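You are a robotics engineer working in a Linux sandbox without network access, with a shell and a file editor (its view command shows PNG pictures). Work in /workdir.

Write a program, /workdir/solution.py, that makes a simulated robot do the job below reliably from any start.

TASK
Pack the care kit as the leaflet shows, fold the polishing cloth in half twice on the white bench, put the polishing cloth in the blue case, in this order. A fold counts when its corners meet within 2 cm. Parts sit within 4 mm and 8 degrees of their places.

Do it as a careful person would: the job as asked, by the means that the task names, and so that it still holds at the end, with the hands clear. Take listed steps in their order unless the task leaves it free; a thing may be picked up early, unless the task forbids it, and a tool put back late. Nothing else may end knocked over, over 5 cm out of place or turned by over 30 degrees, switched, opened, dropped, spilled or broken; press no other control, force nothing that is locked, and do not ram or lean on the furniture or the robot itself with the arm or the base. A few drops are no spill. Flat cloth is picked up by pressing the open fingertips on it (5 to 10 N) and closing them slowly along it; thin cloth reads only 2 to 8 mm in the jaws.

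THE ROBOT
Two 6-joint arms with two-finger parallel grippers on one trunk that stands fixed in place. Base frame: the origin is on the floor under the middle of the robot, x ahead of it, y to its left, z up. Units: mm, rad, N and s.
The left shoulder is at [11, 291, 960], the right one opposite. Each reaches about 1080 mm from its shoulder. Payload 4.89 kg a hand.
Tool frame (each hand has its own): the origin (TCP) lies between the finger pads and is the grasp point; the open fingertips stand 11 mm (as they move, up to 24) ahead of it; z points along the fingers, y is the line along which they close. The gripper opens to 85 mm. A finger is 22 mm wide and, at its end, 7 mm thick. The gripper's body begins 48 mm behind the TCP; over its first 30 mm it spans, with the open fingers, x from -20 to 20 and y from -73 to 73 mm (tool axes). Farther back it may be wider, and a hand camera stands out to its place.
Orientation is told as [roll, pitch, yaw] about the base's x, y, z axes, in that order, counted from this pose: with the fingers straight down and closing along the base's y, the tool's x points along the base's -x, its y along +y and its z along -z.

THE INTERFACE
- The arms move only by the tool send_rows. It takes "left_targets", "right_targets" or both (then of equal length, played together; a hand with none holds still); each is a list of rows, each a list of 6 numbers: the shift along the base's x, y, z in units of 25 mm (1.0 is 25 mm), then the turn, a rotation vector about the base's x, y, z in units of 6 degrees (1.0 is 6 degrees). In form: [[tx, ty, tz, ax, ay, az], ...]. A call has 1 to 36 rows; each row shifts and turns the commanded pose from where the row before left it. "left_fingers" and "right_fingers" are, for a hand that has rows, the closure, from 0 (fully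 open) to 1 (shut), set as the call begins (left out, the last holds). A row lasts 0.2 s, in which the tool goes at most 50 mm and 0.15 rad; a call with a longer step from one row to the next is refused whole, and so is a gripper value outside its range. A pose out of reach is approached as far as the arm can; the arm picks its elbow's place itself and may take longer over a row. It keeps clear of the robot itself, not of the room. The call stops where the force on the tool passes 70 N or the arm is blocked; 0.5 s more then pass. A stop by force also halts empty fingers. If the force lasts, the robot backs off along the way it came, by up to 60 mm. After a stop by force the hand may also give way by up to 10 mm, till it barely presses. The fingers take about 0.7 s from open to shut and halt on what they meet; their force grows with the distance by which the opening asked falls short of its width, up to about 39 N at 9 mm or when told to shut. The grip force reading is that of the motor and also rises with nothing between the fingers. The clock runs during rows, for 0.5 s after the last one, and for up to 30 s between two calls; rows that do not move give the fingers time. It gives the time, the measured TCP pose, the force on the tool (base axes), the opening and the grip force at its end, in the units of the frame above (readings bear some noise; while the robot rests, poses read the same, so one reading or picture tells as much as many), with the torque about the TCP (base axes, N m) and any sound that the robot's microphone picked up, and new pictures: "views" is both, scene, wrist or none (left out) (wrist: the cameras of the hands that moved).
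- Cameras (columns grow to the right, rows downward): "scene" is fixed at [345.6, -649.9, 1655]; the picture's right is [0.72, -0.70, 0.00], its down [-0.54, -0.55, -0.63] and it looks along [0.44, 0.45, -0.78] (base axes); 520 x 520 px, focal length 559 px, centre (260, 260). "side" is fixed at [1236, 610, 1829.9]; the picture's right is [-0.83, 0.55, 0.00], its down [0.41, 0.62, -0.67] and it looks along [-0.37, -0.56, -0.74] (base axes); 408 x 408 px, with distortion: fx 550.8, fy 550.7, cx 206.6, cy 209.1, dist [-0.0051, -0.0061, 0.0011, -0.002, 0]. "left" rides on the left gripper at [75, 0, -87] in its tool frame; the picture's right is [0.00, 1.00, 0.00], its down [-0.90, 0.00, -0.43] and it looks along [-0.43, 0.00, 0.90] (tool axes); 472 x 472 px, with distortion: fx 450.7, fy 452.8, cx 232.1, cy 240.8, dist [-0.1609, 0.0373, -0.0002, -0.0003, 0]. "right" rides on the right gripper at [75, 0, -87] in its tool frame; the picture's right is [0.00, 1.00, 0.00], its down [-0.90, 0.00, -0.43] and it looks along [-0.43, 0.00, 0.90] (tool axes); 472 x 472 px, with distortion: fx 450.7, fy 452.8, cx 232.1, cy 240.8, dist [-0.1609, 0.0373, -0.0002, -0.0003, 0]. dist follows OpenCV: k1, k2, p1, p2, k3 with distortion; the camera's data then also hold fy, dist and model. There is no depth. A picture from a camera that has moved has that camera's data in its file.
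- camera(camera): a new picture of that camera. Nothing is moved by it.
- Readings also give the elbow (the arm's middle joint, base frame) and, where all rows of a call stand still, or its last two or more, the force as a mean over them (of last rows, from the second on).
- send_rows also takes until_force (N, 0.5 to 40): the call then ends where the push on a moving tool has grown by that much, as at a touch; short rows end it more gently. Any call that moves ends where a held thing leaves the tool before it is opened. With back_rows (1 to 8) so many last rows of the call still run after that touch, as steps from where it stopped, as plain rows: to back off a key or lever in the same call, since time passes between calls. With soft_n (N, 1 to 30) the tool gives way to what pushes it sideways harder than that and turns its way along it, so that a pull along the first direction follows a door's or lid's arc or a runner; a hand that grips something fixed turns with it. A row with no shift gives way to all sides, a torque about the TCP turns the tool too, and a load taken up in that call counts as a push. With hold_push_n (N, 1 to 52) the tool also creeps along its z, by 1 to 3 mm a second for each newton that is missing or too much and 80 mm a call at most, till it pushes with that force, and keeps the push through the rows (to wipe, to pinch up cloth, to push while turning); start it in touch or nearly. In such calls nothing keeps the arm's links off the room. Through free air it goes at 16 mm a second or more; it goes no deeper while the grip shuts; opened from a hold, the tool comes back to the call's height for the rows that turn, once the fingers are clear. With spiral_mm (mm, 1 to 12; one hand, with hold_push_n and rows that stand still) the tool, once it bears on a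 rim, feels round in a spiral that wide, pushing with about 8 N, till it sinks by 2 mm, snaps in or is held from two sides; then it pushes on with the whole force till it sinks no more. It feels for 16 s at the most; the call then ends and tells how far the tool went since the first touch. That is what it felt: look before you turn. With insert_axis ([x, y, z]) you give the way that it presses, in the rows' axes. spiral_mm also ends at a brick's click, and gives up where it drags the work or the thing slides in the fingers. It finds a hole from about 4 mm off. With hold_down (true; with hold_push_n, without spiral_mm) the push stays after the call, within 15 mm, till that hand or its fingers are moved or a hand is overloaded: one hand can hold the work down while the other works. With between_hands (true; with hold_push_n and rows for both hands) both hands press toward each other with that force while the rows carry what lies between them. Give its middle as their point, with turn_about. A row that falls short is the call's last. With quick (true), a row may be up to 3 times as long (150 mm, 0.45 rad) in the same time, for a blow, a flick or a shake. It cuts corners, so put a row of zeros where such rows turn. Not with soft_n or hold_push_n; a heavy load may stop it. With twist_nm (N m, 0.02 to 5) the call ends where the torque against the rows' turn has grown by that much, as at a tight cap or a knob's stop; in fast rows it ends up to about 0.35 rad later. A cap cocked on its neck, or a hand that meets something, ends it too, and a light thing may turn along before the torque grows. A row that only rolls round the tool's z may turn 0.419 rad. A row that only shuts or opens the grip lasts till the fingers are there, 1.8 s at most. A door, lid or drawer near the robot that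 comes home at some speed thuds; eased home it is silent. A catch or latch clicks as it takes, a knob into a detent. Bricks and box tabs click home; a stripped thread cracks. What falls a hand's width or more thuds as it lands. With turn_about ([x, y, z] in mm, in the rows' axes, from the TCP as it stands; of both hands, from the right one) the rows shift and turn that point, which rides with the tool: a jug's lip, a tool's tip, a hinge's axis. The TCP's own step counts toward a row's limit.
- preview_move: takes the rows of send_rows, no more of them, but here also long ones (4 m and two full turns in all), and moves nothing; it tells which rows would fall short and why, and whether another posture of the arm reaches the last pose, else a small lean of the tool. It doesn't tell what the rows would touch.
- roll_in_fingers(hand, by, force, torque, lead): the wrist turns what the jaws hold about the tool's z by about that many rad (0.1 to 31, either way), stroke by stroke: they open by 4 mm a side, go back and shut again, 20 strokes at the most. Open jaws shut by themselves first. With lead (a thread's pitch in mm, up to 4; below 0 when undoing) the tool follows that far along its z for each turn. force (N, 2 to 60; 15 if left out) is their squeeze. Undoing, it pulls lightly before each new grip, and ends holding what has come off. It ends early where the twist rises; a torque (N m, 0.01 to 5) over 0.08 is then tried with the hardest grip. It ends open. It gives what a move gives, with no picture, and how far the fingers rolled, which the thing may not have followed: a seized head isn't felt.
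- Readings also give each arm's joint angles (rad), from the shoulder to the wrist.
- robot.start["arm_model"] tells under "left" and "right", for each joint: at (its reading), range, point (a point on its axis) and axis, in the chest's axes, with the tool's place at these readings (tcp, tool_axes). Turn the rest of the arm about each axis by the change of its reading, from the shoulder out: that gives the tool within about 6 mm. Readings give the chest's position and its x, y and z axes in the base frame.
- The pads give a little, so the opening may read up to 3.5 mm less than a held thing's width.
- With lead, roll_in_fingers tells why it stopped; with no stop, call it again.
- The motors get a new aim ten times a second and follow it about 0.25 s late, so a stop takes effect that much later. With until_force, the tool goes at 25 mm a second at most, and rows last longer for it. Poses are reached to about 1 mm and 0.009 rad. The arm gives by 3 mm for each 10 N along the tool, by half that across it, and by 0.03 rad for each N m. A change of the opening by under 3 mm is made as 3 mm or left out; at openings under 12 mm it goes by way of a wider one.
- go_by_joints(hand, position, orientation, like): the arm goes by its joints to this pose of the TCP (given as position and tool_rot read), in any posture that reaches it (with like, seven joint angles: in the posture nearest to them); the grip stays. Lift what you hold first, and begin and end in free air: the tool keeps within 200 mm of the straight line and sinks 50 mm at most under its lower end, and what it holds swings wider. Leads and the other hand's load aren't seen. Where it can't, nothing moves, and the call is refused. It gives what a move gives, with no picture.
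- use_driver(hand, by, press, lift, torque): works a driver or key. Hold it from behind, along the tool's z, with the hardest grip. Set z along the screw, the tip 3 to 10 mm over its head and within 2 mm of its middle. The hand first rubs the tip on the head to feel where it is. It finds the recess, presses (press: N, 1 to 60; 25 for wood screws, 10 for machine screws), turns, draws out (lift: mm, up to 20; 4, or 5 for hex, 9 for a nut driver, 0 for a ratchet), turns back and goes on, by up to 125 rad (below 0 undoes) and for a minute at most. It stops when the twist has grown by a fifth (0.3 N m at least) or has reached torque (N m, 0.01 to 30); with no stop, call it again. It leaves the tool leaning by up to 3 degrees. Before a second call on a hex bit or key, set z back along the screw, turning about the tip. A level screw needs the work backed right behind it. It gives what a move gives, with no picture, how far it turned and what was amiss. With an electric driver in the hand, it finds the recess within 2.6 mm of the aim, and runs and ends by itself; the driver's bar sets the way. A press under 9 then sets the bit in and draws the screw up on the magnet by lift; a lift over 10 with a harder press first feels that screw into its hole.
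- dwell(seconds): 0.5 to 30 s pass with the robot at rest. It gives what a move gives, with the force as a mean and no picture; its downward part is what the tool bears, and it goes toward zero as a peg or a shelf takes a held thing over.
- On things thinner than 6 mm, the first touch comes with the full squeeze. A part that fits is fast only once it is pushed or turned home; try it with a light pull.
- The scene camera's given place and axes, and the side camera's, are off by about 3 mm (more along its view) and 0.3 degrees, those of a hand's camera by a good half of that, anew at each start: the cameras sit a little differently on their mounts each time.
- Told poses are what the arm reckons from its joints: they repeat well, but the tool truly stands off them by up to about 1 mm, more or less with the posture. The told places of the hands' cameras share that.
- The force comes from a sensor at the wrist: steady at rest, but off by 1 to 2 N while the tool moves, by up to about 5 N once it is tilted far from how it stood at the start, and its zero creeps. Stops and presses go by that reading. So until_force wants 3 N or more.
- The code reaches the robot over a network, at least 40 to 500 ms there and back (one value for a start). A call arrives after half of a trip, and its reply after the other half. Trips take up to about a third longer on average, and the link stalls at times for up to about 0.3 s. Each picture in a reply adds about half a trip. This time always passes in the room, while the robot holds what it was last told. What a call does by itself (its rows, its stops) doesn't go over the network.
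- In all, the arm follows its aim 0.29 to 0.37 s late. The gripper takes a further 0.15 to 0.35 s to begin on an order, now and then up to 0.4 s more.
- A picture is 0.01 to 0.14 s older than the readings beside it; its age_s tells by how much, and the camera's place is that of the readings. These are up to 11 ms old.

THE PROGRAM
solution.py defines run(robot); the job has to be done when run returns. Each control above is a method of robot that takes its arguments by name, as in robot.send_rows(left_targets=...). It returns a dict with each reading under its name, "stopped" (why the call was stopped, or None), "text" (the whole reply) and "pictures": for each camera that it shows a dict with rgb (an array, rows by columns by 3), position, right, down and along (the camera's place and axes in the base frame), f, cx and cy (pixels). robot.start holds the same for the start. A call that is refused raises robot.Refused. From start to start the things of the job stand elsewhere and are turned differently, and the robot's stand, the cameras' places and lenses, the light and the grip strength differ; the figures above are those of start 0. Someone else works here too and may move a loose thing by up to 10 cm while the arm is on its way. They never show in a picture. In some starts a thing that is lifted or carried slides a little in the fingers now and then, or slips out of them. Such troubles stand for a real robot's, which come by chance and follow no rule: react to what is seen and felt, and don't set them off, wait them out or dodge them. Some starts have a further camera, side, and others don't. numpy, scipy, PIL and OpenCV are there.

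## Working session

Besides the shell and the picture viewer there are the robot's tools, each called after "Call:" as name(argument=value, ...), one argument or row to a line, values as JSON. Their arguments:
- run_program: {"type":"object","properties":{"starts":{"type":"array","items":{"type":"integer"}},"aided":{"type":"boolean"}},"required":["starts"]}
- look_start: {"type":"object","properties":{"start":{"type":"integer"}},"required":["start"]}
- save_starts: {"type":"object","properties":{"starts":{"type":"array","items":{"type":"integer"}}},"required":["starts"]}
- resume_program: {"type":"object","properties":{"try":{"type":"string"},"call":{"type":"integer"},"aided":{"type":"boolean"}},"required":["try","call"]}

Start 0 reads:
time_s: 0.0
left_position: [644.7, 53.1, 1012.8]
left_tool_rot: [0.0, 0.0, 0.0]
left_force: [0.0, 0.0, 0.0]
left_moment: [0.0, 0.0, 0.0]
left_gripper_width: 85.1
left_gripper_force: 0.0
left_joint angles: [0.365, 0.473, 0.0, 1.311, 1.785, 1.571, 0.365]
left_elbow: [239.1, 343.9, 1338.0]
right_position: [464.3, -417.9, 982.6]
right_tool_rot: [0.0, 0.0, 0.0]
right_force: [0.0, 0.0, 0.0]
right_moment: [0.0, 0.0, 0.0]
right_gripper_width: 85.1
right_gripper_force: 0.0
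right_joint angles: [-0.333, -0.188, 0.0, 2.159, 1.972, 1.571, -0.333]
right_elbow: [-13.1, -387.1, 1378.1]
chest position: [-0.1, -0.1, 960.1]
chest axes: [[1.0, 0.0, 0.0], [0.0, 1.0, 0.0], [0.0, 0.0, 1.0]]
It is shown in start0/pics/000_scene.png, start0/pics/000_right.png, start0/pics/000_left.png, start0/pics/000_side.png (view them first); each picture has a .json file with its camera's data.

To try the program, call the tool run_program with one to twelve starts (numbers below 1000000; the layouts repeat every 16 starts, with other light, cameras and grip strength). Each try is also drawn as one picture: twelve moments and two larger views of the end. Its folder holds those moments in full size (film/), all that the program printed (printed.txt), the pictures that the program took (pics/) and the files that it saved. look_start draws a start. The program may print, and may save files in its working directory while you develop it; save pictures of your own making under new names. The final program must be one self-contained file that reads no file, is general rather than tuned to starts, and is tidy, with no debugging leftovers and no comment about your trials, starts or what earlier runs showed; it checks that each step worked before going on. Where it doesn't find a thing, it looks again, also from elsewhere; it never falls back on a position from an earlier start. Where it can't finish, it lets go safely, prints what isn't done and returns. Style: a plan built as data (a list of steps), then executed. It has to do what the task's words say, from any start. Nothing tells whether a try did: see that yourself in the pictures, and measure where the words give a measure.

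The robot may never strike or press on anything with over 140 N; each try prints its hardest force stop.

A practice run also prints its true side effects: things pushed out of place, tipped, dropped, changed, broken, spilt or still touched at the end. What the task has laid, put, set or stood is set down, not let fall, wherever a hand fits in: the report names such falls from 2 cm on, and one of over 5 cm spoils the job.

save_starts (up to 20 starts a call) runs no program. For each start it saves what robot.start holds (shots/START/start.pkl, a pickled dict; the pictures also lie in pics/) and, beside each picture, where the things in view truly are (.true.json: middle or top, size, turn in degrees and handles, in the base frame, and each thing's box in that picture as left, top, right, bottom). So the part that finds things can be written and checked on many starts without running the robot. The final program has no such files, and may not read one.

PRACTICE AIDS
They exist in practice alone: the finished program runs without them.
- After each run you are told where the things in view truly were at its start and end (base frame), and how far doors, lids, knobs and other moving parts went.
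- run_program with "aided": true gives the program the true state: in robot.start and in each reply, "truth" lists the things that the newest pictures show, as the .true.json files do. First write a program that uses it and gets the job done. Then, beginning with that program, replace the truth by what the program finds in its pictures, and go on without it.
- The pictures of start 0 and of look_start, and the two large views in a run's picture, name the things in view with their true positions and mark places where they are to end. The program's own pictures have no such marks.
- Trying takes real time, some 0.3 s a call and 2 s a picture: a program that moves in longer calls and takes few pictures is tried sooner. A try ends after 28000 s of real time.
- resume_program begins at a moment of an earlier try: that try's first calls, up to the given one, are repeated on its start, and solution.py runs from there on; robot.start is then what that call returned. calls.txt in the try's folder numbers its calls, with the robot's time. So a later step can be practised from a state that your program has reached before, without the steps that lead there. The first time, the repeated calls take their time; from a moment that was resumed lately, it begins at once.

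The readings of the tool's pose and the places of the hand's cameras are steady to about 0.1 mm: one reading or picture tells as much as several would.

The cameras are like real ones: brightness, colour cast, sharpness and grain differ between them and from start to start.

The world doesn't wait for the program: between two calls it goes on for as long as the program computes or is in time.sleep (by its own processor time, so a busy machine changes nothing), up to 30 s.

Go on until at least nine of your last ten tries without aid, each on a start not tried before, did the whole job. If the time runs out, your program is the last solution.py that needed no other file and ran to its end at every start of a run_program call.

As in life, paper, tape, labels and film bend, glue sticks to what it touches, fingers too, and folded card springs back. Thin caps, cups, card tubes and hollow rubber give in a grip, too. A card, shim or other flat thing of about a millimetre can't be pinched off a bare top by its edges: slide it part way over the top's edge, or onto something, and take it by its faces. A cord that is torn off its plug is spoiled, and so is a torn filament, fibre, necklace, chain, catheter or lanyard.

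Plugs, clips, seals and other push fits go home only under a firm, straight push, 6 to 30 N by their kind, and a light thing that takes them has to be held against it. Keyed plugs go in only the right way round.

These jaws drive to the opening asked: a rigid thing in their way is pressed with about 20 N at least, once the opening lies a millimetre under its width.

```bash
cd /workdir; ls -laR . | head -50; cat start0/pics/*.json; nproc; python3 -c "import cv2, scipy, numpy; print(cv2.__version__, scipy.__version__, numpy.__version__)"
```

```text
.:
total 16
drwxr-xr-x  4 agent agent 4096 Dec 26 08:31 .
drwxr-xr-x 22 root  root  4096 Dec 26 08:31 ..
drwxr-xr-x  2 agent agent 4096 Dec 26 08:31 pics
drwxr-xr-x  3 agent agent 4096 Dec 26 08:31 start0

./pics:
total 8
drwxr-xr-x 2 agent agent 4096 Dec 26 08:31 .
drwxr-xr-x 4 agent agent 4096 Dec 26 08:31 ..

./start0:
total 12
drwxr-xr-x 3 agent agent 4096 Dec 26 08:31 .
drwxr-xr-x 4 agent agent 4096 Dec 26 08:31 ..
drwxr-xr-x 2 agent agent 4096 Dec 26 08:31 pics

./start0/pics:
total 1204
drwxr-xr-x 2 agent agent   4096 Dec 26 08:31 .
drwxr-xr-x 3 agent agent   4096 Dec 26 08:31 ..
-rw-r--r-- 1 agent agent    269 Jan  1  1970 000_left.json
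-rw-r--r-- 1 agent agent 223203 Jan  1  1970 000_left.png
-rw-r--r-- 1 agent agent    276 Jan  1  1970 000_right.json
-rw-r--r-- 1 agent agent 285903 Jan  1  1970 000_right.png
-rw-r--r-- 1 agent agent    196 Jan  1  1970 000_scene.json
-rw-r--r-- 1 agent agent 455568 Jan  1  1970 000_scene.png
-rw-r--r-- 1 agent agent    275 Jan  1  1970 000_side.json
-rw-r--r-- 1 agent agent 234213 Jan  1  1970 000_side.png
{"position": [569.4, 52.8, 1100.8], "right": [0.0004, 1.0, 0.0002], "down": [0.9029, -0.0005, 0.4297], "along": [0.4297, 0.0, -0.9029], "f": 450.7, "cx": 232.1, "cy": 240.8, "fy": 452.8, "dist": [-0.1609, 0.0373, -0.0002, -0.0003, 0], "model": "radial", "age_s": 0.028}{"position": [389.3, -417.6, 1071.4], "right": [-0.0004, 1.0, -0.0002], "down": [0.9033, 0.0003, 0.4291], "along": [0.4291, -0.0001, -0.9033], "f": 450.7, "cx": 232.1, "cy": 240.8, "fy": 452.8, "dist": [-0.1609, 0.0373, -0.0002, -0.0003, 0], "model": "radial", "age_s": 0.032}{"position": [345.6, -649.9, 1655.0], "right": [0.7156, -0.6985, 0.0], "down": [-0.5414, -0.5547, -0.6319], "along": [0.4413, 0.4522, -0.7751], "f": 559.2, "cx": 260.0, "cy": 260.0, "age_s": 0.11}{"position": [1236.0, 610.0, 1829.9], "right": [-0.8349, 0.5504, 0.0], "down": [0.4073, 0.618, -0.6724], "along": [-0.3701, -0.5614, -0.7401], "f": 550.8, "cx": 206.6, "cy": 209.1, "fy": 550.7, "dist": [-0.0051, -0.0061, 0.0011, -0.002, 0], "model": "radial", "age_s": 0.108}2
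4.12.0 1.16.1 2.3.5
```

View /workdir/start0/pics/000_scene.png

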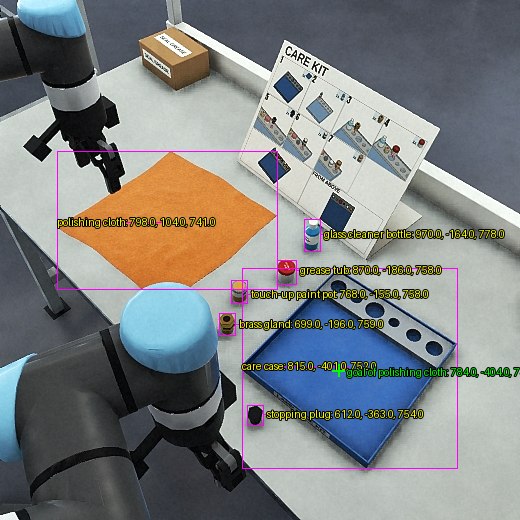

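View /workdir/start0/pics/000_right.png

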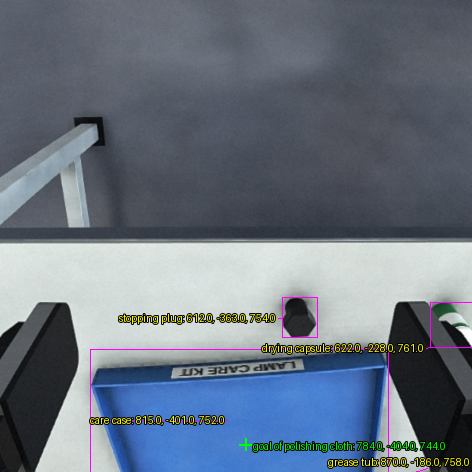

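View /workdir/start0/pics/000_left.png

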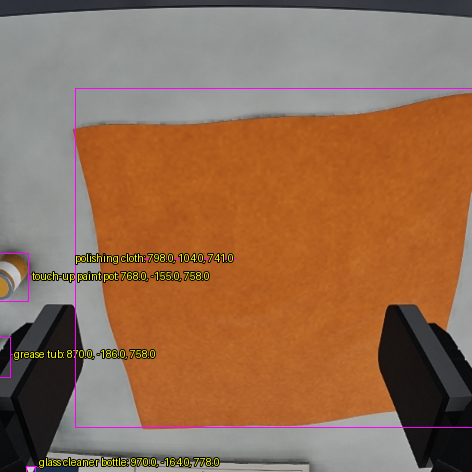

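View /workdir/start0/pics/000_side.png

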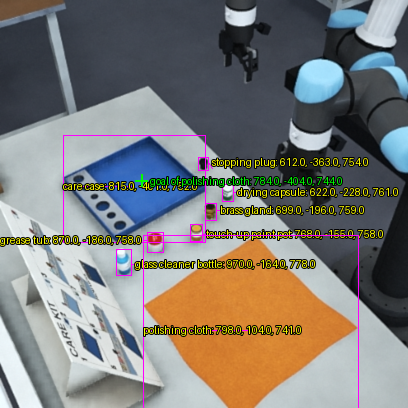

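Call:
save_starts(
  starts=[0,1,2,3,4,5,6,7,8,9,10,11,12,13,14,15],
)

```text
shots/0: start.pkl, pics/000_scene.true.json, pics/000_right.true.json, pics/000_left.true.json, pics/000_side.true.json
shots/1: start.pkl, pics/000_scene.true.json, pics/000_right.true.json, pics/000_left.true.json, pics/000_side.true.json
shots/2: start.pkl, pics/000_scene.true.json, pics/000_right.true.json, pics/000_left.true.json, pics/000_side.true.json
shots/3: start.pkl, pics/000_scene.true.json, pics/000_right.true.json, pics/000_left.true.json, pics/000_side.true.json
shots/4: start.pkl, pics/000_scene.true.json, pics/000_right.true.json, pics/000_left.true.json, pics/000_side.true.json
shots/5: start.pkl, pics/000_scene.true.json, pics/000_right.true.json, pics/000_left.true.json, pics/000_side.true.json
shots/6: start.pkl, pics/000_scene.true.json, pics/000_right.true.json, pics/000_left.true.json, pics/000_side.true.json
shots/7: start.pkl, pics/000_scene.true.json, pics/000_right.true.json, pics/000_left.true.json, pics/000_side.true.json
shots/8: start.pkl, pics/000_scene.true.json, pics/000_right.true.json, pics/000_left.true.json, pics/000_side.true.json
shots/9: start.pkl, pics/000_scene.true.json, pics/000_right.true.json, pics/000_left.true.json, pics/000_side.true.json
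shots/10: start.pkl, pics/000_scene.true.json, pics/000_right.true.json, pics/000_left.true.json, pics/000_side.true.json
shots/11: start.pkl, pics/000_scene.true.json, pics/000_right.true.json, pics/000_left.true.json, pics/000_side.true.json
shots/12: start.pkl, pics/000_scene.true.json, pics/000_right.true.json, pics/000_left.true.json, pics/000_side.true.json
shots/13: start.pkl, pics/000_scene.true.json, pics/000_right.true.json, pics/000_left.true.json, pics/000_side.true.json
shots/14: start.pkl, pics/000_scene.true.json, pics/000_right.true.json, pics/000_left.true.json, pics/000_side.true.json
shots/15: start.pkl, pics/000_scene.true.json, pics/000_right.true.json, pics/000_left.true.json, pics/000_side.true.json
```

```bash
cd /workdir; ls -R shots | head -40; cat shots/0/pics/*true.json
```

```text
shots:
0
1
10
11
12
13
14
15
2
3
4
5
6
7
8
9

shots/0:
pics
start.pkl

shots/0/pics:
000_left.json
000_left.png
000_left.true.json
000_right.json
000_right.png
000_right.true.json
000_scene.json
000_scene.png
000_scene.true.json
000_side.json
000_side.png
000_side.true.json

shots/1:
pics
start.pkl

{"time_s": 0.0, "things": [{"name": "care case", "centre": [815.0, -401.0, 752.0], "size": [270.0, 290.0, 24.0], "yaw": -85.0, "tilt": 0, "foot_top_z": [740.0, 764.0]}, {"name": "glass cleaner bottle", "centre": [970.0, -164.0, 778.0], "size": [30.0, 30.0, 76.0], "yaw": -120.0, "tilt": 0, "foot_top_z": [740.0, 816.0], "box": [26, 466, 35, 476]}, {"name": "brass gland", "centre": [699.0, -196.0, 759.0], "size": [26.0, 30.0, 38.0], "yaw": -137.0, "tilt": 0, "foot_top_z": [740.0, 778.0]}, {"name": "grease tub", "centre": [870.0, -186.0, 758.0], "size": [36.0, 36.0, 36.0], "yaw": 66.0, "tilt": 0, "foot_top_z": [740.0, 776.0], "box": [-19, 337, 10, 377]}, {"name": "stopping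 plug", "centre": [612.0, -363.0, 754.0], "size": [23.0, 27.0, 29.0], "yaw": 4.0, "tilt": 0, "foot_top_z": [740.0, 769.0]}, {"name": "drying capsule", "centre": [622.0, -228.0, 761.0], "size": [26.0, 26.0, 42.0], "yaw": 98.0, "tilt": 0, "foot_top_z": [740.0, 782.0]}, {"name": "touch-up paint pot", "centre": [768.0, -155.0, 758.0], "size": [30.0, 30.0, 36.0], "yaw": 46.0, "tilt": 0, "foot_top_z": [740.0, 776.0], "box": [-19, 253, 28, 301]}, {"name": "polishing cloth", "centre": [798.0, 104.0, 741.0], "corners": [[980.0, -50.0, 741.0], [947.0, 291.0, 741.0], [606.0, 265.0, 741.0], [640.0, -77.0, 741.0]], "top_z": 743.0, "own_corners": [[606.0, 265.0, 741.0], [640.0, -77.0, 741.0], [980.0, -50.0, 741.0], [947.0, 291.0, 741.0]], "lies_open": 1.0, "box": [75, 88, 480, 427]}, {"name": "white bench", "top": [907.0, -50.0, 740.0], "size": [1490.0, 704.0], "yaw": -90.0}, {"name": "blue case", "top": [784.0, -404.0, 744.0], "size": [262.0, 220.0], "yaw": -85.0}]}{"time_s": 0.0, "things": [{"name": "care case", "centre": [815.0, -401.0, 752.0], "size": [270.0, 290.0, 24.0], "yaw": -85.0, "tilt": 0, "foot_top_z": [740.0, 764.0], "box": [90, 349, 388, 491]}, {"name": "glass cleaner bottle", "centre": [970.0, -164.0, 778.0], "size": [30.0, 30.0, 76.0], "yaw": -120.0, "tilt": 0, "foot_top_z": [740.0, 816.0]}, {"name": "brass gland", "centre": [699.0, -196.0, 759.0], "size": [26.0, 30.0, 38.0], "yaw": -137.0, "tilt": 0, "foot_top_z": [740.0, 778.0]}, {"name": "grease tub", "centre": [870.0, -186.0, 758.0], "size": [36.0, 36.0, 36.0], "yaw": 66.0, "tilt": 0, "foot_top_z": [740.0, 776.0], "box": [411, 473, 443, 488]}, {"name": "stopping plug", "centre": [612.0, -363.0, 754.0], "size": [23.0, 27.0, 29.0], "yaw": 4.0, "tilt": 0, "foot_top_z": [740.0, 769.0], "box": [282, 297, 317, 337]}, {"name":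 "drying capsule", "centre": [622.0, -228.0, 761.0], "size": [26.0, 26.0, 42.0], "yaw": 98.0, "tilt": 0, "foot_top_z": [740.0, 782.0], "box": [430, 302, 475, 347]}, {"name": "touch-up paint pot", "centre": [768.0, -155.0, 758.0], "size": [30.0, 30.0, 36.0], "yaw": 46.0, "tilt": 0, "foot_top_z": [740.0, 776.0]}, {"name": "polishing cloth", "centre": [798.0, 104.0, 741.0], "corners": [[980.0, -50.0, 741.0], [947.0, 291.0, 741.0], [606.0, 265.0, 741.0], [640.0, -77.0, 741.0]], "top_z": 743.0, "own_corners": [[606.0, 265.0, 741.0], [640.0, -77.0, 741.0], [980.0, -50.0, 741.0], [947.0, 291.0, 741.0]], "lies_open": 1.0}, {"name": "white bench", "top": [907.0, -50.0, 740.0], "size": [1490.0, 704.0], "yaw": -90.0}, {"name": "blue case", "top": [784.0, -404.0, 744.0], "size": [262.0, 220.0], "yaw": -85.0}]}{"time_s": 0.0, "things": [{"name": "care case", "centre": [815.0, -401.0, 752.0], "size": [270.0, 290.0, 24.0], "yaw": -85.0, "tilt": 0, "foot_top_z": [740.0, 764.0], "box": [242, 268, 457, 468]}, {"name": "glass cleaner bottle", "centre": [970.0, -164.0, 778.0], "size": [30.0, 30.0, 76.0], "yaw": -120.0, "tilt": 0, "foot_top_z": [740.0, 816.0], "box": [304, 219, 320, 251]}, {"name": "brass gland", "centre": [699.0, -196.0, 759.0], "size": [26.0, 30.0, 38.0], "yaw": -137.0, "tilt": 0, "foot_top_z": [740.0, 778.0], "box": [219, 313, 235, 335]}, {"name": "grease tub", "centre": [870.0, -186.0, 758.0], "size": [36.0, 36.0, 36.0], "yaw": 66.0, "tilt": 0, "foot_top_z": [740.0, 776.0], "box": [277, 260, 296, 284]}, {"name": "stopping plug", "centre": [612.0, -363.0, 754.0], "size": [23.0, 27.0, 29.0], "yaw": 4.0, "tilt": 0, "foot_top_z": [740.0, 769.0], "box": [247, 405, 263, 425]}, {"name": "drying capsule", "centre": [622.0, -228.0, 761.0], "size": [26.0, 26.0, 42.0], "yaw": 98.0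, "tilt": 0, "foot_top_z": [740.0, 782.0]}, {"name": "touch-up paint pot", "centre": [768.0, -155.0, 758.0], "size": [30.0, 30.0, 36.0], "yaw": 46.0, "tilt": 0, "foot_top_z": [740.0, 776.0], "box": [231, 280, 247, 303]}, {"name": "polishing cloth", "centre": [798.0, 104.0, 741.0], "corners": [[980.0, -50.0, 741.0], [947.0, 291.0, 741.0], [606.0, 265.0, 741.0], [640.0, -77.0, 741.0]], "top_z": 743.0, "own_corners": [[606.0, 265.0, 741.0], [640.0, -77.0, 741.0], [980.0, -50.0, 741.0], [947.0, 291.0, 741.0]], "lies_open": 1.0, "box": [57, 151, 277, 289]}, {"name": "white bench", "top": [907.0, -50.0, 740.0], "size": [1490.0, 704.0], "yaw": -90.0}, {"name": "blue case", "top": [784.0, -404.0, 744.0], "size": [262.0, 220.0], "yaw": -85.0}]}{"time_s": 0.0, "things": [{"name": "care case", "centre": [815.0, -401.0, 752.0], "size": [270.0, 290.0, 24.0], "yaw": -85.0, "tilt": 0, "foot_top_z": [740.0, 764.0], "box": [63, 135, 205, 242]}, {"name": "glass cleaner bottle", "centre": [970.0, -164.0, 778.0], "size": [30.0, 30.0, 76.0], "yaw": -120.0, "tilt": 0, "foot_top_z": [740.0, 816.0], "box": [116, 249, 131, 275]}, {"name": "brass gland", "centre": [699.0, -196.0, 759.0], "size": [26.0, 30.0, 38.0], "yaw": -137.0, "tilt": 0, "foot_top_z": [740.0, 778.0], "box": [205, 203, 216, 220]}, {"name": "grease tub", "centre": [870.0, -186.0, 758.0], "size": [36.0, 36.0, 36.0], "yaw": 66.0, "tilt": 0, "foot_top_z": [740.0, 776.0], "box": [147, 232, 163, 252]}, {"name": "stopping plug", "centre": [612.0, -363.0, 754.0], "size": [23.0, 27.0, 29.0], "yaw": 4.0, "tilt": 0, "foot_top_z": [740.0, 769.0], "box": [198, 157, 208, 170]}, {"name": "drying capsule", "centre": [622.0, -228.0, 761.0], "size": [26.0, 26.0, 42.0], "yaw": 98.0, "tilt": 0, "foot_top_z": [740.0, 782.0], "box": [222, 184, 233,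 201]}, {"name": "touch-up paint pot", "centre": [768.0, -155.0, 758.0], "size": [30.0, 30.0, 36.0], "yaw": 46.0, "tilt": 0, "foot_top_z": [740.0, 776.0], "box": [190, 224, 202, 241]}, {"name": "polishing cloth", "centre": [798.0, 104.0, 741.0], "corners": [[980.0, -50.0, 741.0], [947.0, 291.0, 741.0], [606.0, 265.0, 741.0], [640.0, -77.0, 741.0]], "top_z": 743.0, "own_corners": [[606.0, 265.0, 741.0], [640.0, -77.0, 741.0], [980.0, -50.0, 741.0], [947.0, 291.0, 741.0]], "lies_open": 1.0, "box": [143, 235, 358, 420]}, {"name": "white bench", "top": [907.0, -50.0, 740.0], "size": [1490.0, 704.0], "yaw": -90.0}, {"name": "blue case", "top": [784.0, -404.0, 744.0], "size": [262.0, 220.0], "yaw": -85.0}]}
```

```bash
cd /workdir; cat > sheet.py <<'E'
import sys
from PIL import Image, ImageDraw
def sheet(files, out, cols, size=None, labels=None):
    ims=[Image.open(f).convert('RGB') if isinstance(f,str) else Image.fromarray(f) for f in files]
    if size: ims=[i.resize((size,int(size*i.height/i.width)),Image.LANCZOS) for i in ims]
    w=max(i.width for i in ims);h=max(i.height for i in ims)
    S=Image.new('RGB',(w*cols,h*((len(ims)+cols-1)//cols)))
    for k,i in enumerate(ims):
        if labels: ImageDraw.Draw(i).text((3,3),str(labels[k]),fill=(255,255,0))
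        S.paste(i,((k%cols)*w,(k//cols)*h))
    S.save(out)
if __name__=='__main__':
    sheet(sys.argv[3:],sys.argv[1],int(sys.argv[2]),labels=sys.argv[3:])
E
mkdir -p v; python3 sheet.py v/a.png 3 shots/{0,1,2,3,4,5}/pics/000_scene.png;python3 sheet.py v/b.png 3 shots/{6,7,8,9,10,11}/pics/000_scene.png; python3 sheet.py v/c.png 2 shots/{12,13,14,15}/pics/000_scene.png
python3 - <<'E'
import json,pickle
for s in range(16):
    t=json.load(open(f'shots/{s}/pics/000_scene.true.json'))
    d=pickle.load(open(f'shots/{s}/start.pkl','rb'))
    print('==',s,d['left_position'],d['right_position'],d['chest position'],d['pictures']['scene']['position'],d['pictures']['scene']['f'],d['pictures']['scene']['rgb'].shape,d['pictures']['left']['rgb'].shape,d['pictures']['left']['f'])
    for x in t['things']: print('  ',x['name'],x.get('centre',x.get('top')),x.get('size',x.get('corners')),x.get('yaw'))
print({k:(v if k!='pictures' else list(v)) for k,v in d.items()})
E
```

```text
== 0 [644.7, 53.1, 1012.8] [464.3, -417.9, 982.6] [-0.1, -0.1, 960.1] [ 345.6 -649.9 1655. ] 559.2 (520, 520, 3) (472, 472, 3) 450.7
   care case [815.0, -401.0, 752.0] [270.0, 290.0, 24.0] -85.0
   glass cleaner bottle [970.0, -164.0, 778.0] [30.0, 30.0, 76.0] -120.0
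   brass gland [699.0, -196.0, 759.0] [26.0, 30.0, 38.0] -137.0
   grease tub [870.0, -186.0, 758.0] [36.0, 36.0, 36.0] 66.0
   stopping plug [612.0, -363.0, 754.0] [23.0, 27.0, 29.0] 4.0
   drying capsule [622.0, -228.0, 761.0] [26.0, 26.0, 42.0] 98.0
   touch-up paint pot [768.0, -155.0, 758.0] [30.0, 30.0, 36.0] 46.0
   polishing cloth [798.0, 104.0, 741.0] [[980.0, -50.0, 741.0], [947.0, 291.0, 741.0], [606.0, 265.0, 741.0], [640.0, -77.0, 741.0]] None
   white bench [907.0, -50.0, 740.0] [1490.0, 704.0] -90.0
   blue case [784.0, -404.0, 744.0] [262.0, 220.0] -85.0
== 1 [551.3, 98.5, 1082.2] [546.6, -447.2, 978.2] [-0.0, 0.0, 960.0] [1120.8 -501.9 1705.2] 497.0 (520, 520, 3) (472, 472, 3) 450.7
   care case [697.0, -424.0, 752.0] [270.0, 290.0, 24.0] -22.0
   glass cleaner bottle [867.0, -116.0, 778.0] [30.0, 30.0, 76.0] -82.0
   brass gland [492.0, -12.0, 759.0] [26.0, 30.0, 38.0] 122.0
   grease tub [801.0, -184.0, 758.0] [36.0, 36.0, 36.0] -148.0
   stopping plug [649.0, -151.0, 754.0] [23.0, 27.0, 29.0] -33.0
   drying capsule [492.0, -87.0, 761.0] [26.0, 26.0, 42.0] 12.0
   touch-up paint pot [497.0, -166.0, 758.0] [30.0, 30.0, 36.0] 34.0
   polishing cloth [690.0, 109.0, 741.0] [[867.0, -51.0, 741.0], [845.0, 292.0, 741.0], [504.0, 276.0, 741.0], [526.0, -67.0, 741.0]] None
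   white bench [807.0, 0.0, 740.0] [1490.0, 704.0] -90.0
   blue case [685.0, -453.0, 744.0] [262.0, 220.0] -22.0
== 2 [591.6, 95.3, 1006.4] [618.2, -449.3, 1038.4] [-0.1, -0.1, 960.0] [1318.2  221.5 1960.3] 642.8 (520, 520, 3) (472, 472, 3) 450.7
   care case [700.0, -385.0, 752.0] [270.0, 290.0, 24.0] 85.0
   glass cleaner bottle [508.0, -124.0, 778.0] [30.0, 30.0, 76.0] -10.0
   brass gland [578.0, -185.0, 759.0] [26.0, 30.0, 38.0] -127.0
   grease tub [732.0, -196.0, 758.0] [36.0, 36.0, 36.0] 38.0
   stopping plug [501.0, -244.0, 754.0] [23.0, 27.0, 29.0] 58.0
   drying capsule [671.0, -187.0, 761.0] [26.0, 26.0, 42.0] 70.0
   touch-up paint pot [767.0, -131.0, 758.0] [30.0, 30.0, 36.0] -59.0
   polishing cloth [673.0, 155.0, 741.0] [[867.0, 295.0, 741.0], [532.0, 362.0, 741.0], [471.0, 24.0, 741.0], [806.0, -43.0, 741.0]] None
   white bench [807.0, 0.0, 740.0] [1490.0, 704.0] -90.0
   blue case [731.0, -387.0, 744.0] [262.0, 220.0] 85.0
== 3 [700.4, 254.7, 986.5] [637.9, -287.6, 991.8] [0.1, -0.1, 960.1] [1142.2  368.6 1552. ] 495.9 (520, 520, 3) (472, 472, 3) 450.7
   care case [620.0, -248.0, 752.0] [270.0, 290.0, 24.0] -96.0
   glass cleaner bottle [788.0, -36.0, 778.0] [30.0, 30.0, 76.0] -177.0
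   brass gland [409.0, -29.0, 759.0] [26.0, 30.0, 38.0] 172.0
   grease tub [500.0, -20.0, 758.0] [36.0, 36.0, 36.0] -145.0
   stopping plug [607.0, -20.0, 754.0] [23.0, 27.0, 29.0] -3.0
   drying capsule [714.0, 9.0, 761.0] [26.0, 26.0, 42.0] 92.0
   touch-up paint pot [683.0, -54.0, 758.0] [30.0, 30.0, 36.0] -74.0
   polishing cloth [621.0, 279.0, 741.0] [[787.0, 107.0, 741.0], [788.0, 451.0, 741.0], [446.0, 458.0, 741.0], [446.0, 115.0, 741.0]] None
   white bench [757.0, 100.0, 740.0] [1490.0, 704.0] -90.0
   blue case [590.0, -244.0, 744.0] [262.0, 220.0] -96.0
   leaflet [982.0, 39.0, 873.0] [420.0, 193.0, 265.0] -91.0
== 4 [551.3, 100.2, 1043.4] [628.2, -445.9, 1087.6] [-0.0, -0.1, 960.0] [1326.2   83.6 1625.2] 457.3 (520, 520, 3) (472, 472, 3) 450.7
   care case [771.0, -457.0, 752.0] [270.0, 290.0, 24.0] -157.0
   glass cleaner bottle [796.0, -159.0, 778.0] [30.0, 30.0, 76.0] 46.0
   brass gland [953.0, -211.0, 759.0] [26.0, 30.0, 38.0] -60.0
   grease tub [891.0, -194.0, 758.0] [36.0, 36.0, 36.0] -55.0
   stopping plug [663.0, -172.0, 754.0] [23.0, 27.0, 29.0] -176.0
   drying capsule [667.0, -226.0, 761.0] [26.0, 26.0, 42.0] 141.0
   touch-up paint pot [809.0, -236.0, 758.0] [30.0, 30.0, 36.0] 78.0
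   polishing cloth [768.0, 102.0, 741.0] [[957.0, -44.0, 741.0], [908.0, 296.0, 741.0], [569.0, 254.0, 741.0], [618.0, -86.0, 741.0]] None
   white bench [907.0, -50.0, 740.0] [1490.0, 704.0] -90.0
   blue case [758.0, -429.0, 744.0] [262.0, 220.0] -157.0
== 5 [530.7, 180.8, 1083.7] [597.8, -391.4, 1068.0] [-0.1, 0.1, 960.0] [ 178.7  633.6 1435.6] 613.9 (520, 520, 3) (472, 472, 3) 450.7
   care case [730.0, -358.0, 752.0] [270.0, 290.0, 24.0] 28.0
   glass cleaner bottle [884.0, -10.0, 778.0] [30.0, 30.0, 76.0] -70.0
   brass gland [593.0, -16.0, 759.0] [26.0, 30.0, 38.0] 21.0
   grease tub [903.0, -93.0, 758.0] [36.0, 36.0, 36.0] 141.0
   stopping plug [598.0, -73.0, 754.0] [23.0, 27.0, 29.0] -85.0
   drying capsule [718.0, -105.0, 761.0] [26.0, 26.0, 42.0] -62.0
   touch-up paint pot [793.0, -41.0, 758.0] [30.0, 30.0, 36.0] -95.0
   polishing cloth [728.0, 262.0, 741.0] [[922.0, 122.0, 741.0], [862.0, 460.0, 741.0], [524.0, 407.0, 741.0], [585.0, 69.0, 741.0]] None
   white bench [857.0, 100.0, 740.0] [1490.0, 704.0] -90.0
   blue case [745.0, -385.0, 744.0] [262.0, 220.0] 28.0
== 6 [556.7, 64.9, 1072.1] [547.9, -468.6, 1041.3] [0.2, -0.0, 960.2] [ 486.1  563.1 1400.3] 543.8 (520, 520, 3) (472, 472, 3) 450.7
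   care case [740.0, -456.0, 752.0] [270.0, 290.0, 24.0] -23.0
   glass cleaner bottle [768.0, -183.0, 778.0] [30.0, 30.0, 76.0] 35.0
   brass gland [574.0, -163.0, 759.0] [26.0, 30.0, 38.0] -7.0
   grease tub [964.0, -234.0, 758.0] [36.0, 36.0, 36.0] 131.0
   stopping plug [858.0, -147.0, 754.0] [23.0, 27.0, 29.0] -122.0
   drying capsule [864.0, -227.0, 761.0] [26.0, 26.0, 42.0] -180.0
   touch-up paint pot [685.0, -150.0, 758.0] [30.0, 30.0, 36.0] -164.0
   polishing cloth [777.0, 79.0, 741.0] [[953.0, -82.0, 741.0], [933.0, 261.0, 741.0], [591.0, 247.0, 741.0], [612.0, -96.0, 741.0]] None
   white bench [907.0, -50.0, 740.0] [1490.0, 704.0] -90.0
   blue case [728.0, -485.0, 744.0] [262.0, 220.0] -23.0
== 7 [559.8, 27.0, 1024.6] [486.7, -382.5, 1070.9] [-0.0, -0.0, 959.9] [ 386.9 -936.5 1356.7] 632.7 (520, 520, 3) (472, 472, 3) 450.7
   care case [656.0, -445.0, 752.0] [270.0, 290.0, 24.0] 1.0
   glass cleaner bottle [845.0, -246.0, 778.0] [30.0, 30.0, 76.0] -112.0
   brass gland [688.0, -246.0, 759.0] [26.0, 30.0, 38.0] 56.0
   grease tub [819.0, -182.0, 758.0] [36.0, 36.0, 36.0] -77.0
   stopping plug [733.0, -193.0, 754.0] [23.0, 27.0, 29.0] 159.0
   drying capsule [868.0, -390.0, 761.0] [26.0, 26.0, 42.0] 100.0
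   touch-up paint pot [559.0, -234.0, 758.0] [30.0, 30.0, 36.0] 43.0
   polishing cloth [650.0, 48.0, 741.0] [[832.0, -107.0, 741.0], [800.0, 235.0, 741.0], [459.0, 209.0, 741.0], [491.0, -132.0, 741.0]] None
   white bench [807.0, -100.0, 740.0] [1490.0, 704.0] -90.0
   blue case [656.0, -476.0, 744.0] [262.0, 220.0] 1.0
== 8 [544.4, 134.5, 1084.7] [608.4, -447.2, 1006.9] [-0.0, 0.0, 960.1] [1070.4 -804.5 1431.4] 488.6 (520, 520, 3) (472, 472, 3) 450.7
   care case [772.0, -370.0, 752.0] [270.0, 290.0, 24.0] 0.0
   glass cleaner bottle [964.0, -80.0, 778.0] [30.0, 30.0, 76.0] -56.0
   brass gland [816.0, -161.0, 759.0] [26.0, 30.0, 38.0] 47.0
   grease tub [898.0, -150.0, 758.0] [36.0, 36.0, 36.0] -17.0
   stopping plug [611.0, -173.0, 754.0] [23.0, 27.0, 29.0] -170.0
   drying capsule [614.0, -107.0, 761.0] [26.0, 26.0, 42.0] -95.0
   touch-up paint pot [714.0, -121.0, 758.0] [30.0, 30.0, 36.0] -138.0
   polishing cloth [777.0, 184.0, 741.0] [[965.0, 332.0, 741.0], [628.0, 385.0, 741.0], [581.0, 45.0, 741.0], [918.0, -8.0, 741.0]] None
   white bench [907.0, 0.0, 740.0] [1490.0, 704.0] -90.0
   blue case [772.0, -401.0, 744.0] [262.0, 220.0] 0.0
== 9 [694.6, 190.7, 988.4] [624.9, -489.7, 1079.9] [-0.1, 0.0, 959.9] [1052.9  591.9 1929.2] 714.3 (520, 520, 3) (472, 472, 3) 450.7
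   care case [794.0, -437.0, 752.0] [270.0, 290.0, 24.0] -25.0
   glass cleaner bottle [1016.0, -274.0, 778.0] [30.0, 30.0, 76.0] 44.0
   brass gland [648.0, -57.0, 759.0] [26.0, 30.0, 38.0] -170.0
   grease tub [921.0, -194.0, 758.0] [36.0, 36.0, 36.0] 11.0
   stopping plug [660.0, -155.0, 754.0] [23.0, 27.0, 29.0] -44.0
   drying capsule [702.0, -207.0, 761.0] [26.0, 26.0, 42.0] 147.0
   touch-up paint pot [810.0, -182.0, 758.0] [30.0, 30.0, 36.0] -132.0
   polishing cloth [831.0, 104.0, 741.0] [[995.0, -70.0, 741.0], [1000.0, 274.0, 741.0], [658.0, 285.0, 741.0], [660.0, -56.0, 751.0]] None
   white bench [957.0, -50.0, 740.0] [1490.0, 704.0] -90.0
   blue case [781.0, -466.0, 744.0] [262.0, 220.0] -25.0
== 10 [555.1, 78.1, 1025.3] [594.2, -444.6, 1002.7] [-0.0, -0.1, 959.9] [ 979.4  333.1 1714. ] 598.0 (520, 520, 3) (472, 472, 3) 450.7
   care case [787.0, -443.0, 752.0] [270.0, 290.0, 24.0] -58.0
   glass cleaner bottle [735.0, -148.0, 778.0] [30.0, 30.0, 76.0] 52.0
   brass gland [733.0, -204.0, 759.0] [26.0, 30.0, 38.0] 12.0
   grease tub [856.0, -201.0, 758.0] [36.0, 36.0, 36.0] 126.0
   stopping plug [604.0, -200.0, 754.0] [23.0, 27.0, 29.0] -104.0
   drying capsule [579.0, -109.0, 761.0] [26.0, 26.0, 42.0] 105.0
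   touch-up paint pot [790.0, -187.0, 758.0] [30.0, 30.0, 36.0] 89.0
   polishing cloth [790.0, 59.0, 741.0] [[967.0, -101.0, 741.0], [945.0, 242.0, 741.0], [604.0, 226.0, 741.0], [626.0, -117.0, 741.0]] None
   white bench [907.0, -50.0, 740.0] [1490.0, 704.0] -90.0
   blue case [760.0, -460.0, 744.0] [262.0, 220.0] -58.0
== 11 [553.9, 85.1, 1070.9] [586.8, -503.2, 1038.3] [-0.1, -0.1, 960.0] [ 418.6 1201.9 1809.5] 714.3 (520, 520, 3) (472, 472, 3) 450.7
   care case [760.0, -412.0, 752.0] [270.0, 290.0, 24.0] -90.0
   glass cleaner bottle [948.0, -192.0, 778.0] [30.0, 30.0, 76.0] -88.0
   brass gland [595.0, -151.0, 759.0] [26.0, 30.0, 38.0] -86.0
   grease tub [855.0, -144.0, 758.0] [36.0, 36.0, 36.0] 33.0
   stopping plug [793.0, -197.0, 754.0] [23.0, 27.0, 29.0] 3.0
   drying capsule [746.0, -155.0, 761.0] [26.0, 26.0, 42.0] 84.0
   touch-up paint pot [600.0, -56.0, 758.0] [30.0, 30.0, 36.0] -109.0
   polishing cloth [790.0, 59.0, 741.0] [[967.0, -101.0, 741.0], [945.0, 241.0, 741.0], [604.0, 226.0, 741.0], [626.0, -117.0, 741.0]] None
   white bench [907.0, -50.0, 740.0] [1490.0, 704.0] -90.0
   blue case [729.0, -412.0, 744.0] [262.0, 220.0] -90.0
== 12 [607.5, 88.6, 987.9] [568.5, -326.7, 1078.6] [0.0, 0.0, 959.7] [ 545.1 -901.1 1483.3] 534.8 (520, 520, 3) (472, 472, 3) 450.7
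   care case [750.0, -397.0, 752.0] [270.0, 290.0, 24.0] -104.0
   glass cleaner bottle [923.0, -197.0, 778.0] [30.0, 30.0, 76.0] 86.0
   brass gland [664.0, -152.0, 759.0] [26.0, 30.0, 38.0] 32.0
   grease tub [937.0, -133.0, 758.0] [36.0, 36.0, 36.0] 6.0
   stopping plug [603.0, -107.0, 754.0] [23.0, 27.0, 29.0] -21.0
   drying capsule [743.0, -158.0, 761.0] [26.0, 26.0, 42.0] -113.0
   touch-up paint pot [818.0, -176.0, 758.0] [30.0, 30.0, 36.0] 179.0
   polishing cloth [759.0, 114.0, 741.0] [[938.0, -44.0, 741.0], [912.0, 298.0, 741.0], [571.0, 279.0, 741.0], [597.0, -63.0, 741.0]] None
   white bench [907.0, -50.0, 740.0] [1490.0, 704.0] -90.0
   blue case [720.0, -390.0, 744.0] [262.0, 220.0] -104.0
== 13 [548.7, 115.3, 1037.3] [529.5, -340.9, 1054.7] [0.1, -0.3, 959.9] [ 611.6  450.9 1669.6] 490.8 (520, 520, 3) (472, 472, 3) 450.7
   care case [845.0, -394.0, 752.0] [270.0, 290.0, 24.0] 13.0
   glass cleaner bottle [1003.0, -133.0, 778.0] [30.0, 30.0, 76.0] -73.0
   brass gland [712.0, -182.0, 759.0] [26.0, 30.0, 38.0] 64.0
   grease tub [887.0, -150.0, 758.0] [36.0, 36.0, 36.0] -94.0
   stopping plug [640.0, -299.0, 754.0] [23.0, 27.0, 29.0] 34.0
   drying capsule [619.0, -121.0, 761.0] [26.0, 26.0, 42.0] 158.0
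   touch-up paint pot [774.0, -173.0, 758.0] [30.0, 30.0, 36.0] 161.0
   polishing cloth [833.0, 112.0, 741.0] [[1011.0, -47.0, 741.0], [987.0, 295.0, 741.0], [646.0, 279.0, 741.0], [670.0, -64.0, 741.0]] None
   white bench [957.0, -50.0, 740.0] [1490.0, 704.0] -90.0
   blue case [852.0, -424.0, 744.0] [262.0, 220.0] 13.0
== 14 [624.4, 179.1, 977.5] [503.5, -328.5, 1025.2] [-0.1, 0.1, 960.1] [1193.2 -285.7 1716.8] 550.9 (520, 520, 3) (472, 472, 3) 450.7
   care case [728.0, -372.0, 752.0] [270.0, 290.0, 24.0] -16.0
   glass cleaner bottle [675.0, -127.0, 778.0] [30.0, 30.0, 76.0] 46.0
   brass gland [524.0, -80.0, 759.0] [26.0, 30.0, 38.0] 76.0
   grease tub [621.0, -41.0, 758.0] [36.0, 36.0, 36.0] -175.0
   stopping plug [549.0, 19.0, 754.0] [23.0, 27.0, 29.0] -9.0
   drying capsule [913.0, -37.0, 761.0] [26.0, 26.0, 42.0] -76.0
   touch-up paint pot [861.0, -129.0, 758.0] [30.0, 30.0, 36.0] -104.0
   polishing cloth [749.0, 163.0, 741.0] [[925.0, 2.0, 741.0], [905.0, 344.0, 741.0], [564.0, 331.0, 741.0], [584.0, -11.0, 741.0]] None
   white bench [857.0, 50.0, 740.0] [1490.0, 704.0] -90.0
   blue case [719.0, -402.0, 744.0] [262.0, 220.0] -16.0
== 15 [551.8, 95.3, 1074.3] [479.9, -387.4, 1031.5] [0.0, -0.2, 960.1] [   59.  -1147.8  1615.1] 681.5 (520, 520, 3) (472, 472, 3) 450.7
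   care case [654.0, -444.0, 752.0] [270.0, 290.0, 24.0] 87.0
   glass cleaner bottle [676.0, -207.0, 778.0] [30.0, 30.0, 76.0] -46.0
   brass gland [416.0, -237.0, 759.0] [26.0, 30.0, 38.0] -67.0
   grease tub [556.0, -254.0, 758.0] [36.0, 36.0, 36.0] -23.0
   stopping plug [490.0, -138.0, 754.0] [23.0, 27.0, 29.0] -103.0
   drying capsule [468.0, -261.0, 761.0] [26.0, 26.0, 42.0] -65.0
   touch-up paint pot [451.0, -45.0, 758.0] [30.0, 30.0, 36.0] 17.0
   polishing cloth [652.0, 76.0, 741.0] [[835.0, -78.0, 741.0], [801.0, 264.0, 741.0], [460.0, 236.0, 741.0], [494.0, -105.0, 741.0]] None
   white bench [757.0, -50.0, 740.0] [1490.0, 704.0] -90.0
   blue case [685.0, -446.0, 744.0] [262.0, 220.0] 87.0
{'stopped': None, 'text': 'time_s: 0.0\nleft_position: [551.8, 95.3, 1074.3]\nleft_tool_rot: [0.0, 0.002, 0.0]\nleft_force: [0.0, 0.0, 0.0]\nleft_moment: [0.0, 0.0, 0.0]\nleft_gripper_width: 85.3\nleft_gripper_force: 0.1\nleft_joint angles: [0.354, 0.206, 0.0, 1.518, 1.721, 1.571, 0.354]\nleft_elbow: [138.9, 382.6, 1376.0]\nright_position: [479.9, -387.4, 1031.5]\nright_tool_rot: [-0.003, 0.0, 0.0]\nright_force: [0.0, 0.0, 0.0]\nright_moment: [0.0, 0.0, 0.0]\nright_gripper_width: 85.3\nright_gripper_force: 0.0\nright_joint angles: [-0.244, -0.187, 0.0, 2.026, 1.841, 1.574, -0.244]\nright_elbow: [-15.0, -393.9, 1378.2]\nchest position: [0.0, -0.2, 960.1]\nchest axes: [[1.0, -0.0002, 0.0], [0.0002, 1.0, 0.0], [0.0, 0.0, 1.0]]', 'time_s': 0.0, 'left_position': [551.8, 95.3, 1074.3], 'left_tool_rot': [0.0, 0.002, 0.0], 'left_force': [0.0, 0.0, 0.0], 'left_moment': [0.0, 0.0, 0.0], 'left_gripper_width': 85.3, 'left_gripper_force': 0.1, 'left_joint angles': [0.354, 0.206, 0.0, 1.518, 1.721, 1.571, 0.354], 'left_elbow': [138.9, 382.6, 1376.0], 'right_position': [479.9, -387.4, 1031.5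], 'right_tool_rot': [-0.003, 0.0, 0.0], 'right_force': [0.0, 0.0, 0.0], 'right_moment': [0.0, 0.0, 0.0], 'right_gripper_width': 85.3, 'right_gripper_force': 0.0, 'right_joint angles': [-0.244, -0.187, 0.0, 2.026, 1.841, 1.574, -0.244], 'right_elbow': [-15.0, -393.9, 1378.2], 'chest position': [0.0, -0.2, 960.1], 'chest axes': [[1.0, -0.0002, 0.0], [0.0002, 1.0, 0.0], [0.0, 0.0, 1.0]], 'pictures': ['scene', 'right', 'left', 'side'], 'arm_model': {'left': {'at': [0.35343, 0.20543, 0.0, 1.51826, 1.72177, 1.56992, 0.35413], 'range': [[-2.96706, 2.96706], [-1.65806, 1.95477], [0.0, 0.0], [0.03491, 2.86234], [-1.15192, 4.76475], [-2.96706, 2.96706], [-3.05433, 3.05433]], 'point': [[60.0, 420.0, 0.0], [12.2, 290.5, 0.0], [12.2, 290.5, 0.0], [138.9, 383.4, 416.1], [502.4, 249.3, 356.4], [458.4, 130.2, 356.4], [552.0, 95.5, 256.2]], 'axis': [[0.0, 0.0, -1.0], [0.3462, 0.9382, 0.0], [0.0, 0.0, 0.0], [0.3462, 0.9382, 0.0], [-0.3462, -0.9382, 0.0], [0.9382, -0.3462, -0.0019], [0.0021, 0.0001, 1.0]], 'slides': [False, False, False, False, False, False, False], 'tcp': [551.7, 95.5, 114.1], 'tool_axes': [[-1.0, -0.0007, 0.0021], [-0.0007, 1.0, -0.0001], [-0.0021, -0.0001, -1.0]]}, 'right': {'at': [-0.24435, -0.18588, 0.0, 2.0258, 1.84045, 1.57376, -0.24452], 'range': [[-2.96706, 2.96706], [-1.65806, 1.95477], [0.0, 0.0], [0.03491, 2.86234], [-1.15192, 4.76475], [-2.96706, 2.96706], [-3.05433, 3.05433]], 'point': [[60.0, -420.0, 0.0], [93.4, -286.1, 0.0], [93.4, -286.1, 0.0], [-14.5, -394.2, 417.7], [352.1, -485.6, 313.5], [382.9, -362.4, 313.5], [479.9, -386.9, 213.5]], 'axis': [[0.0, 0.0, 1.0], [0.2419, 0.9703, 0.0], [0.0, 0.0, 0.0], [0.2419, 0.9703, 0.0], [-0.2419, -0.9703, 0.0], [-0.9703, 0.2419, -0.0006], [-0.0001, -0.0031, -1.0]], 'slides': [False, False, False, False, False, False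, False], 'tcp': [479.9, -387.3, 71.5], 'tool_axes': [[-1.0, -0.0001, 0.0001], [-0.0001, 1.0, -0.0031], [-0.0001, -0.0031, -1.0]]}}}
```

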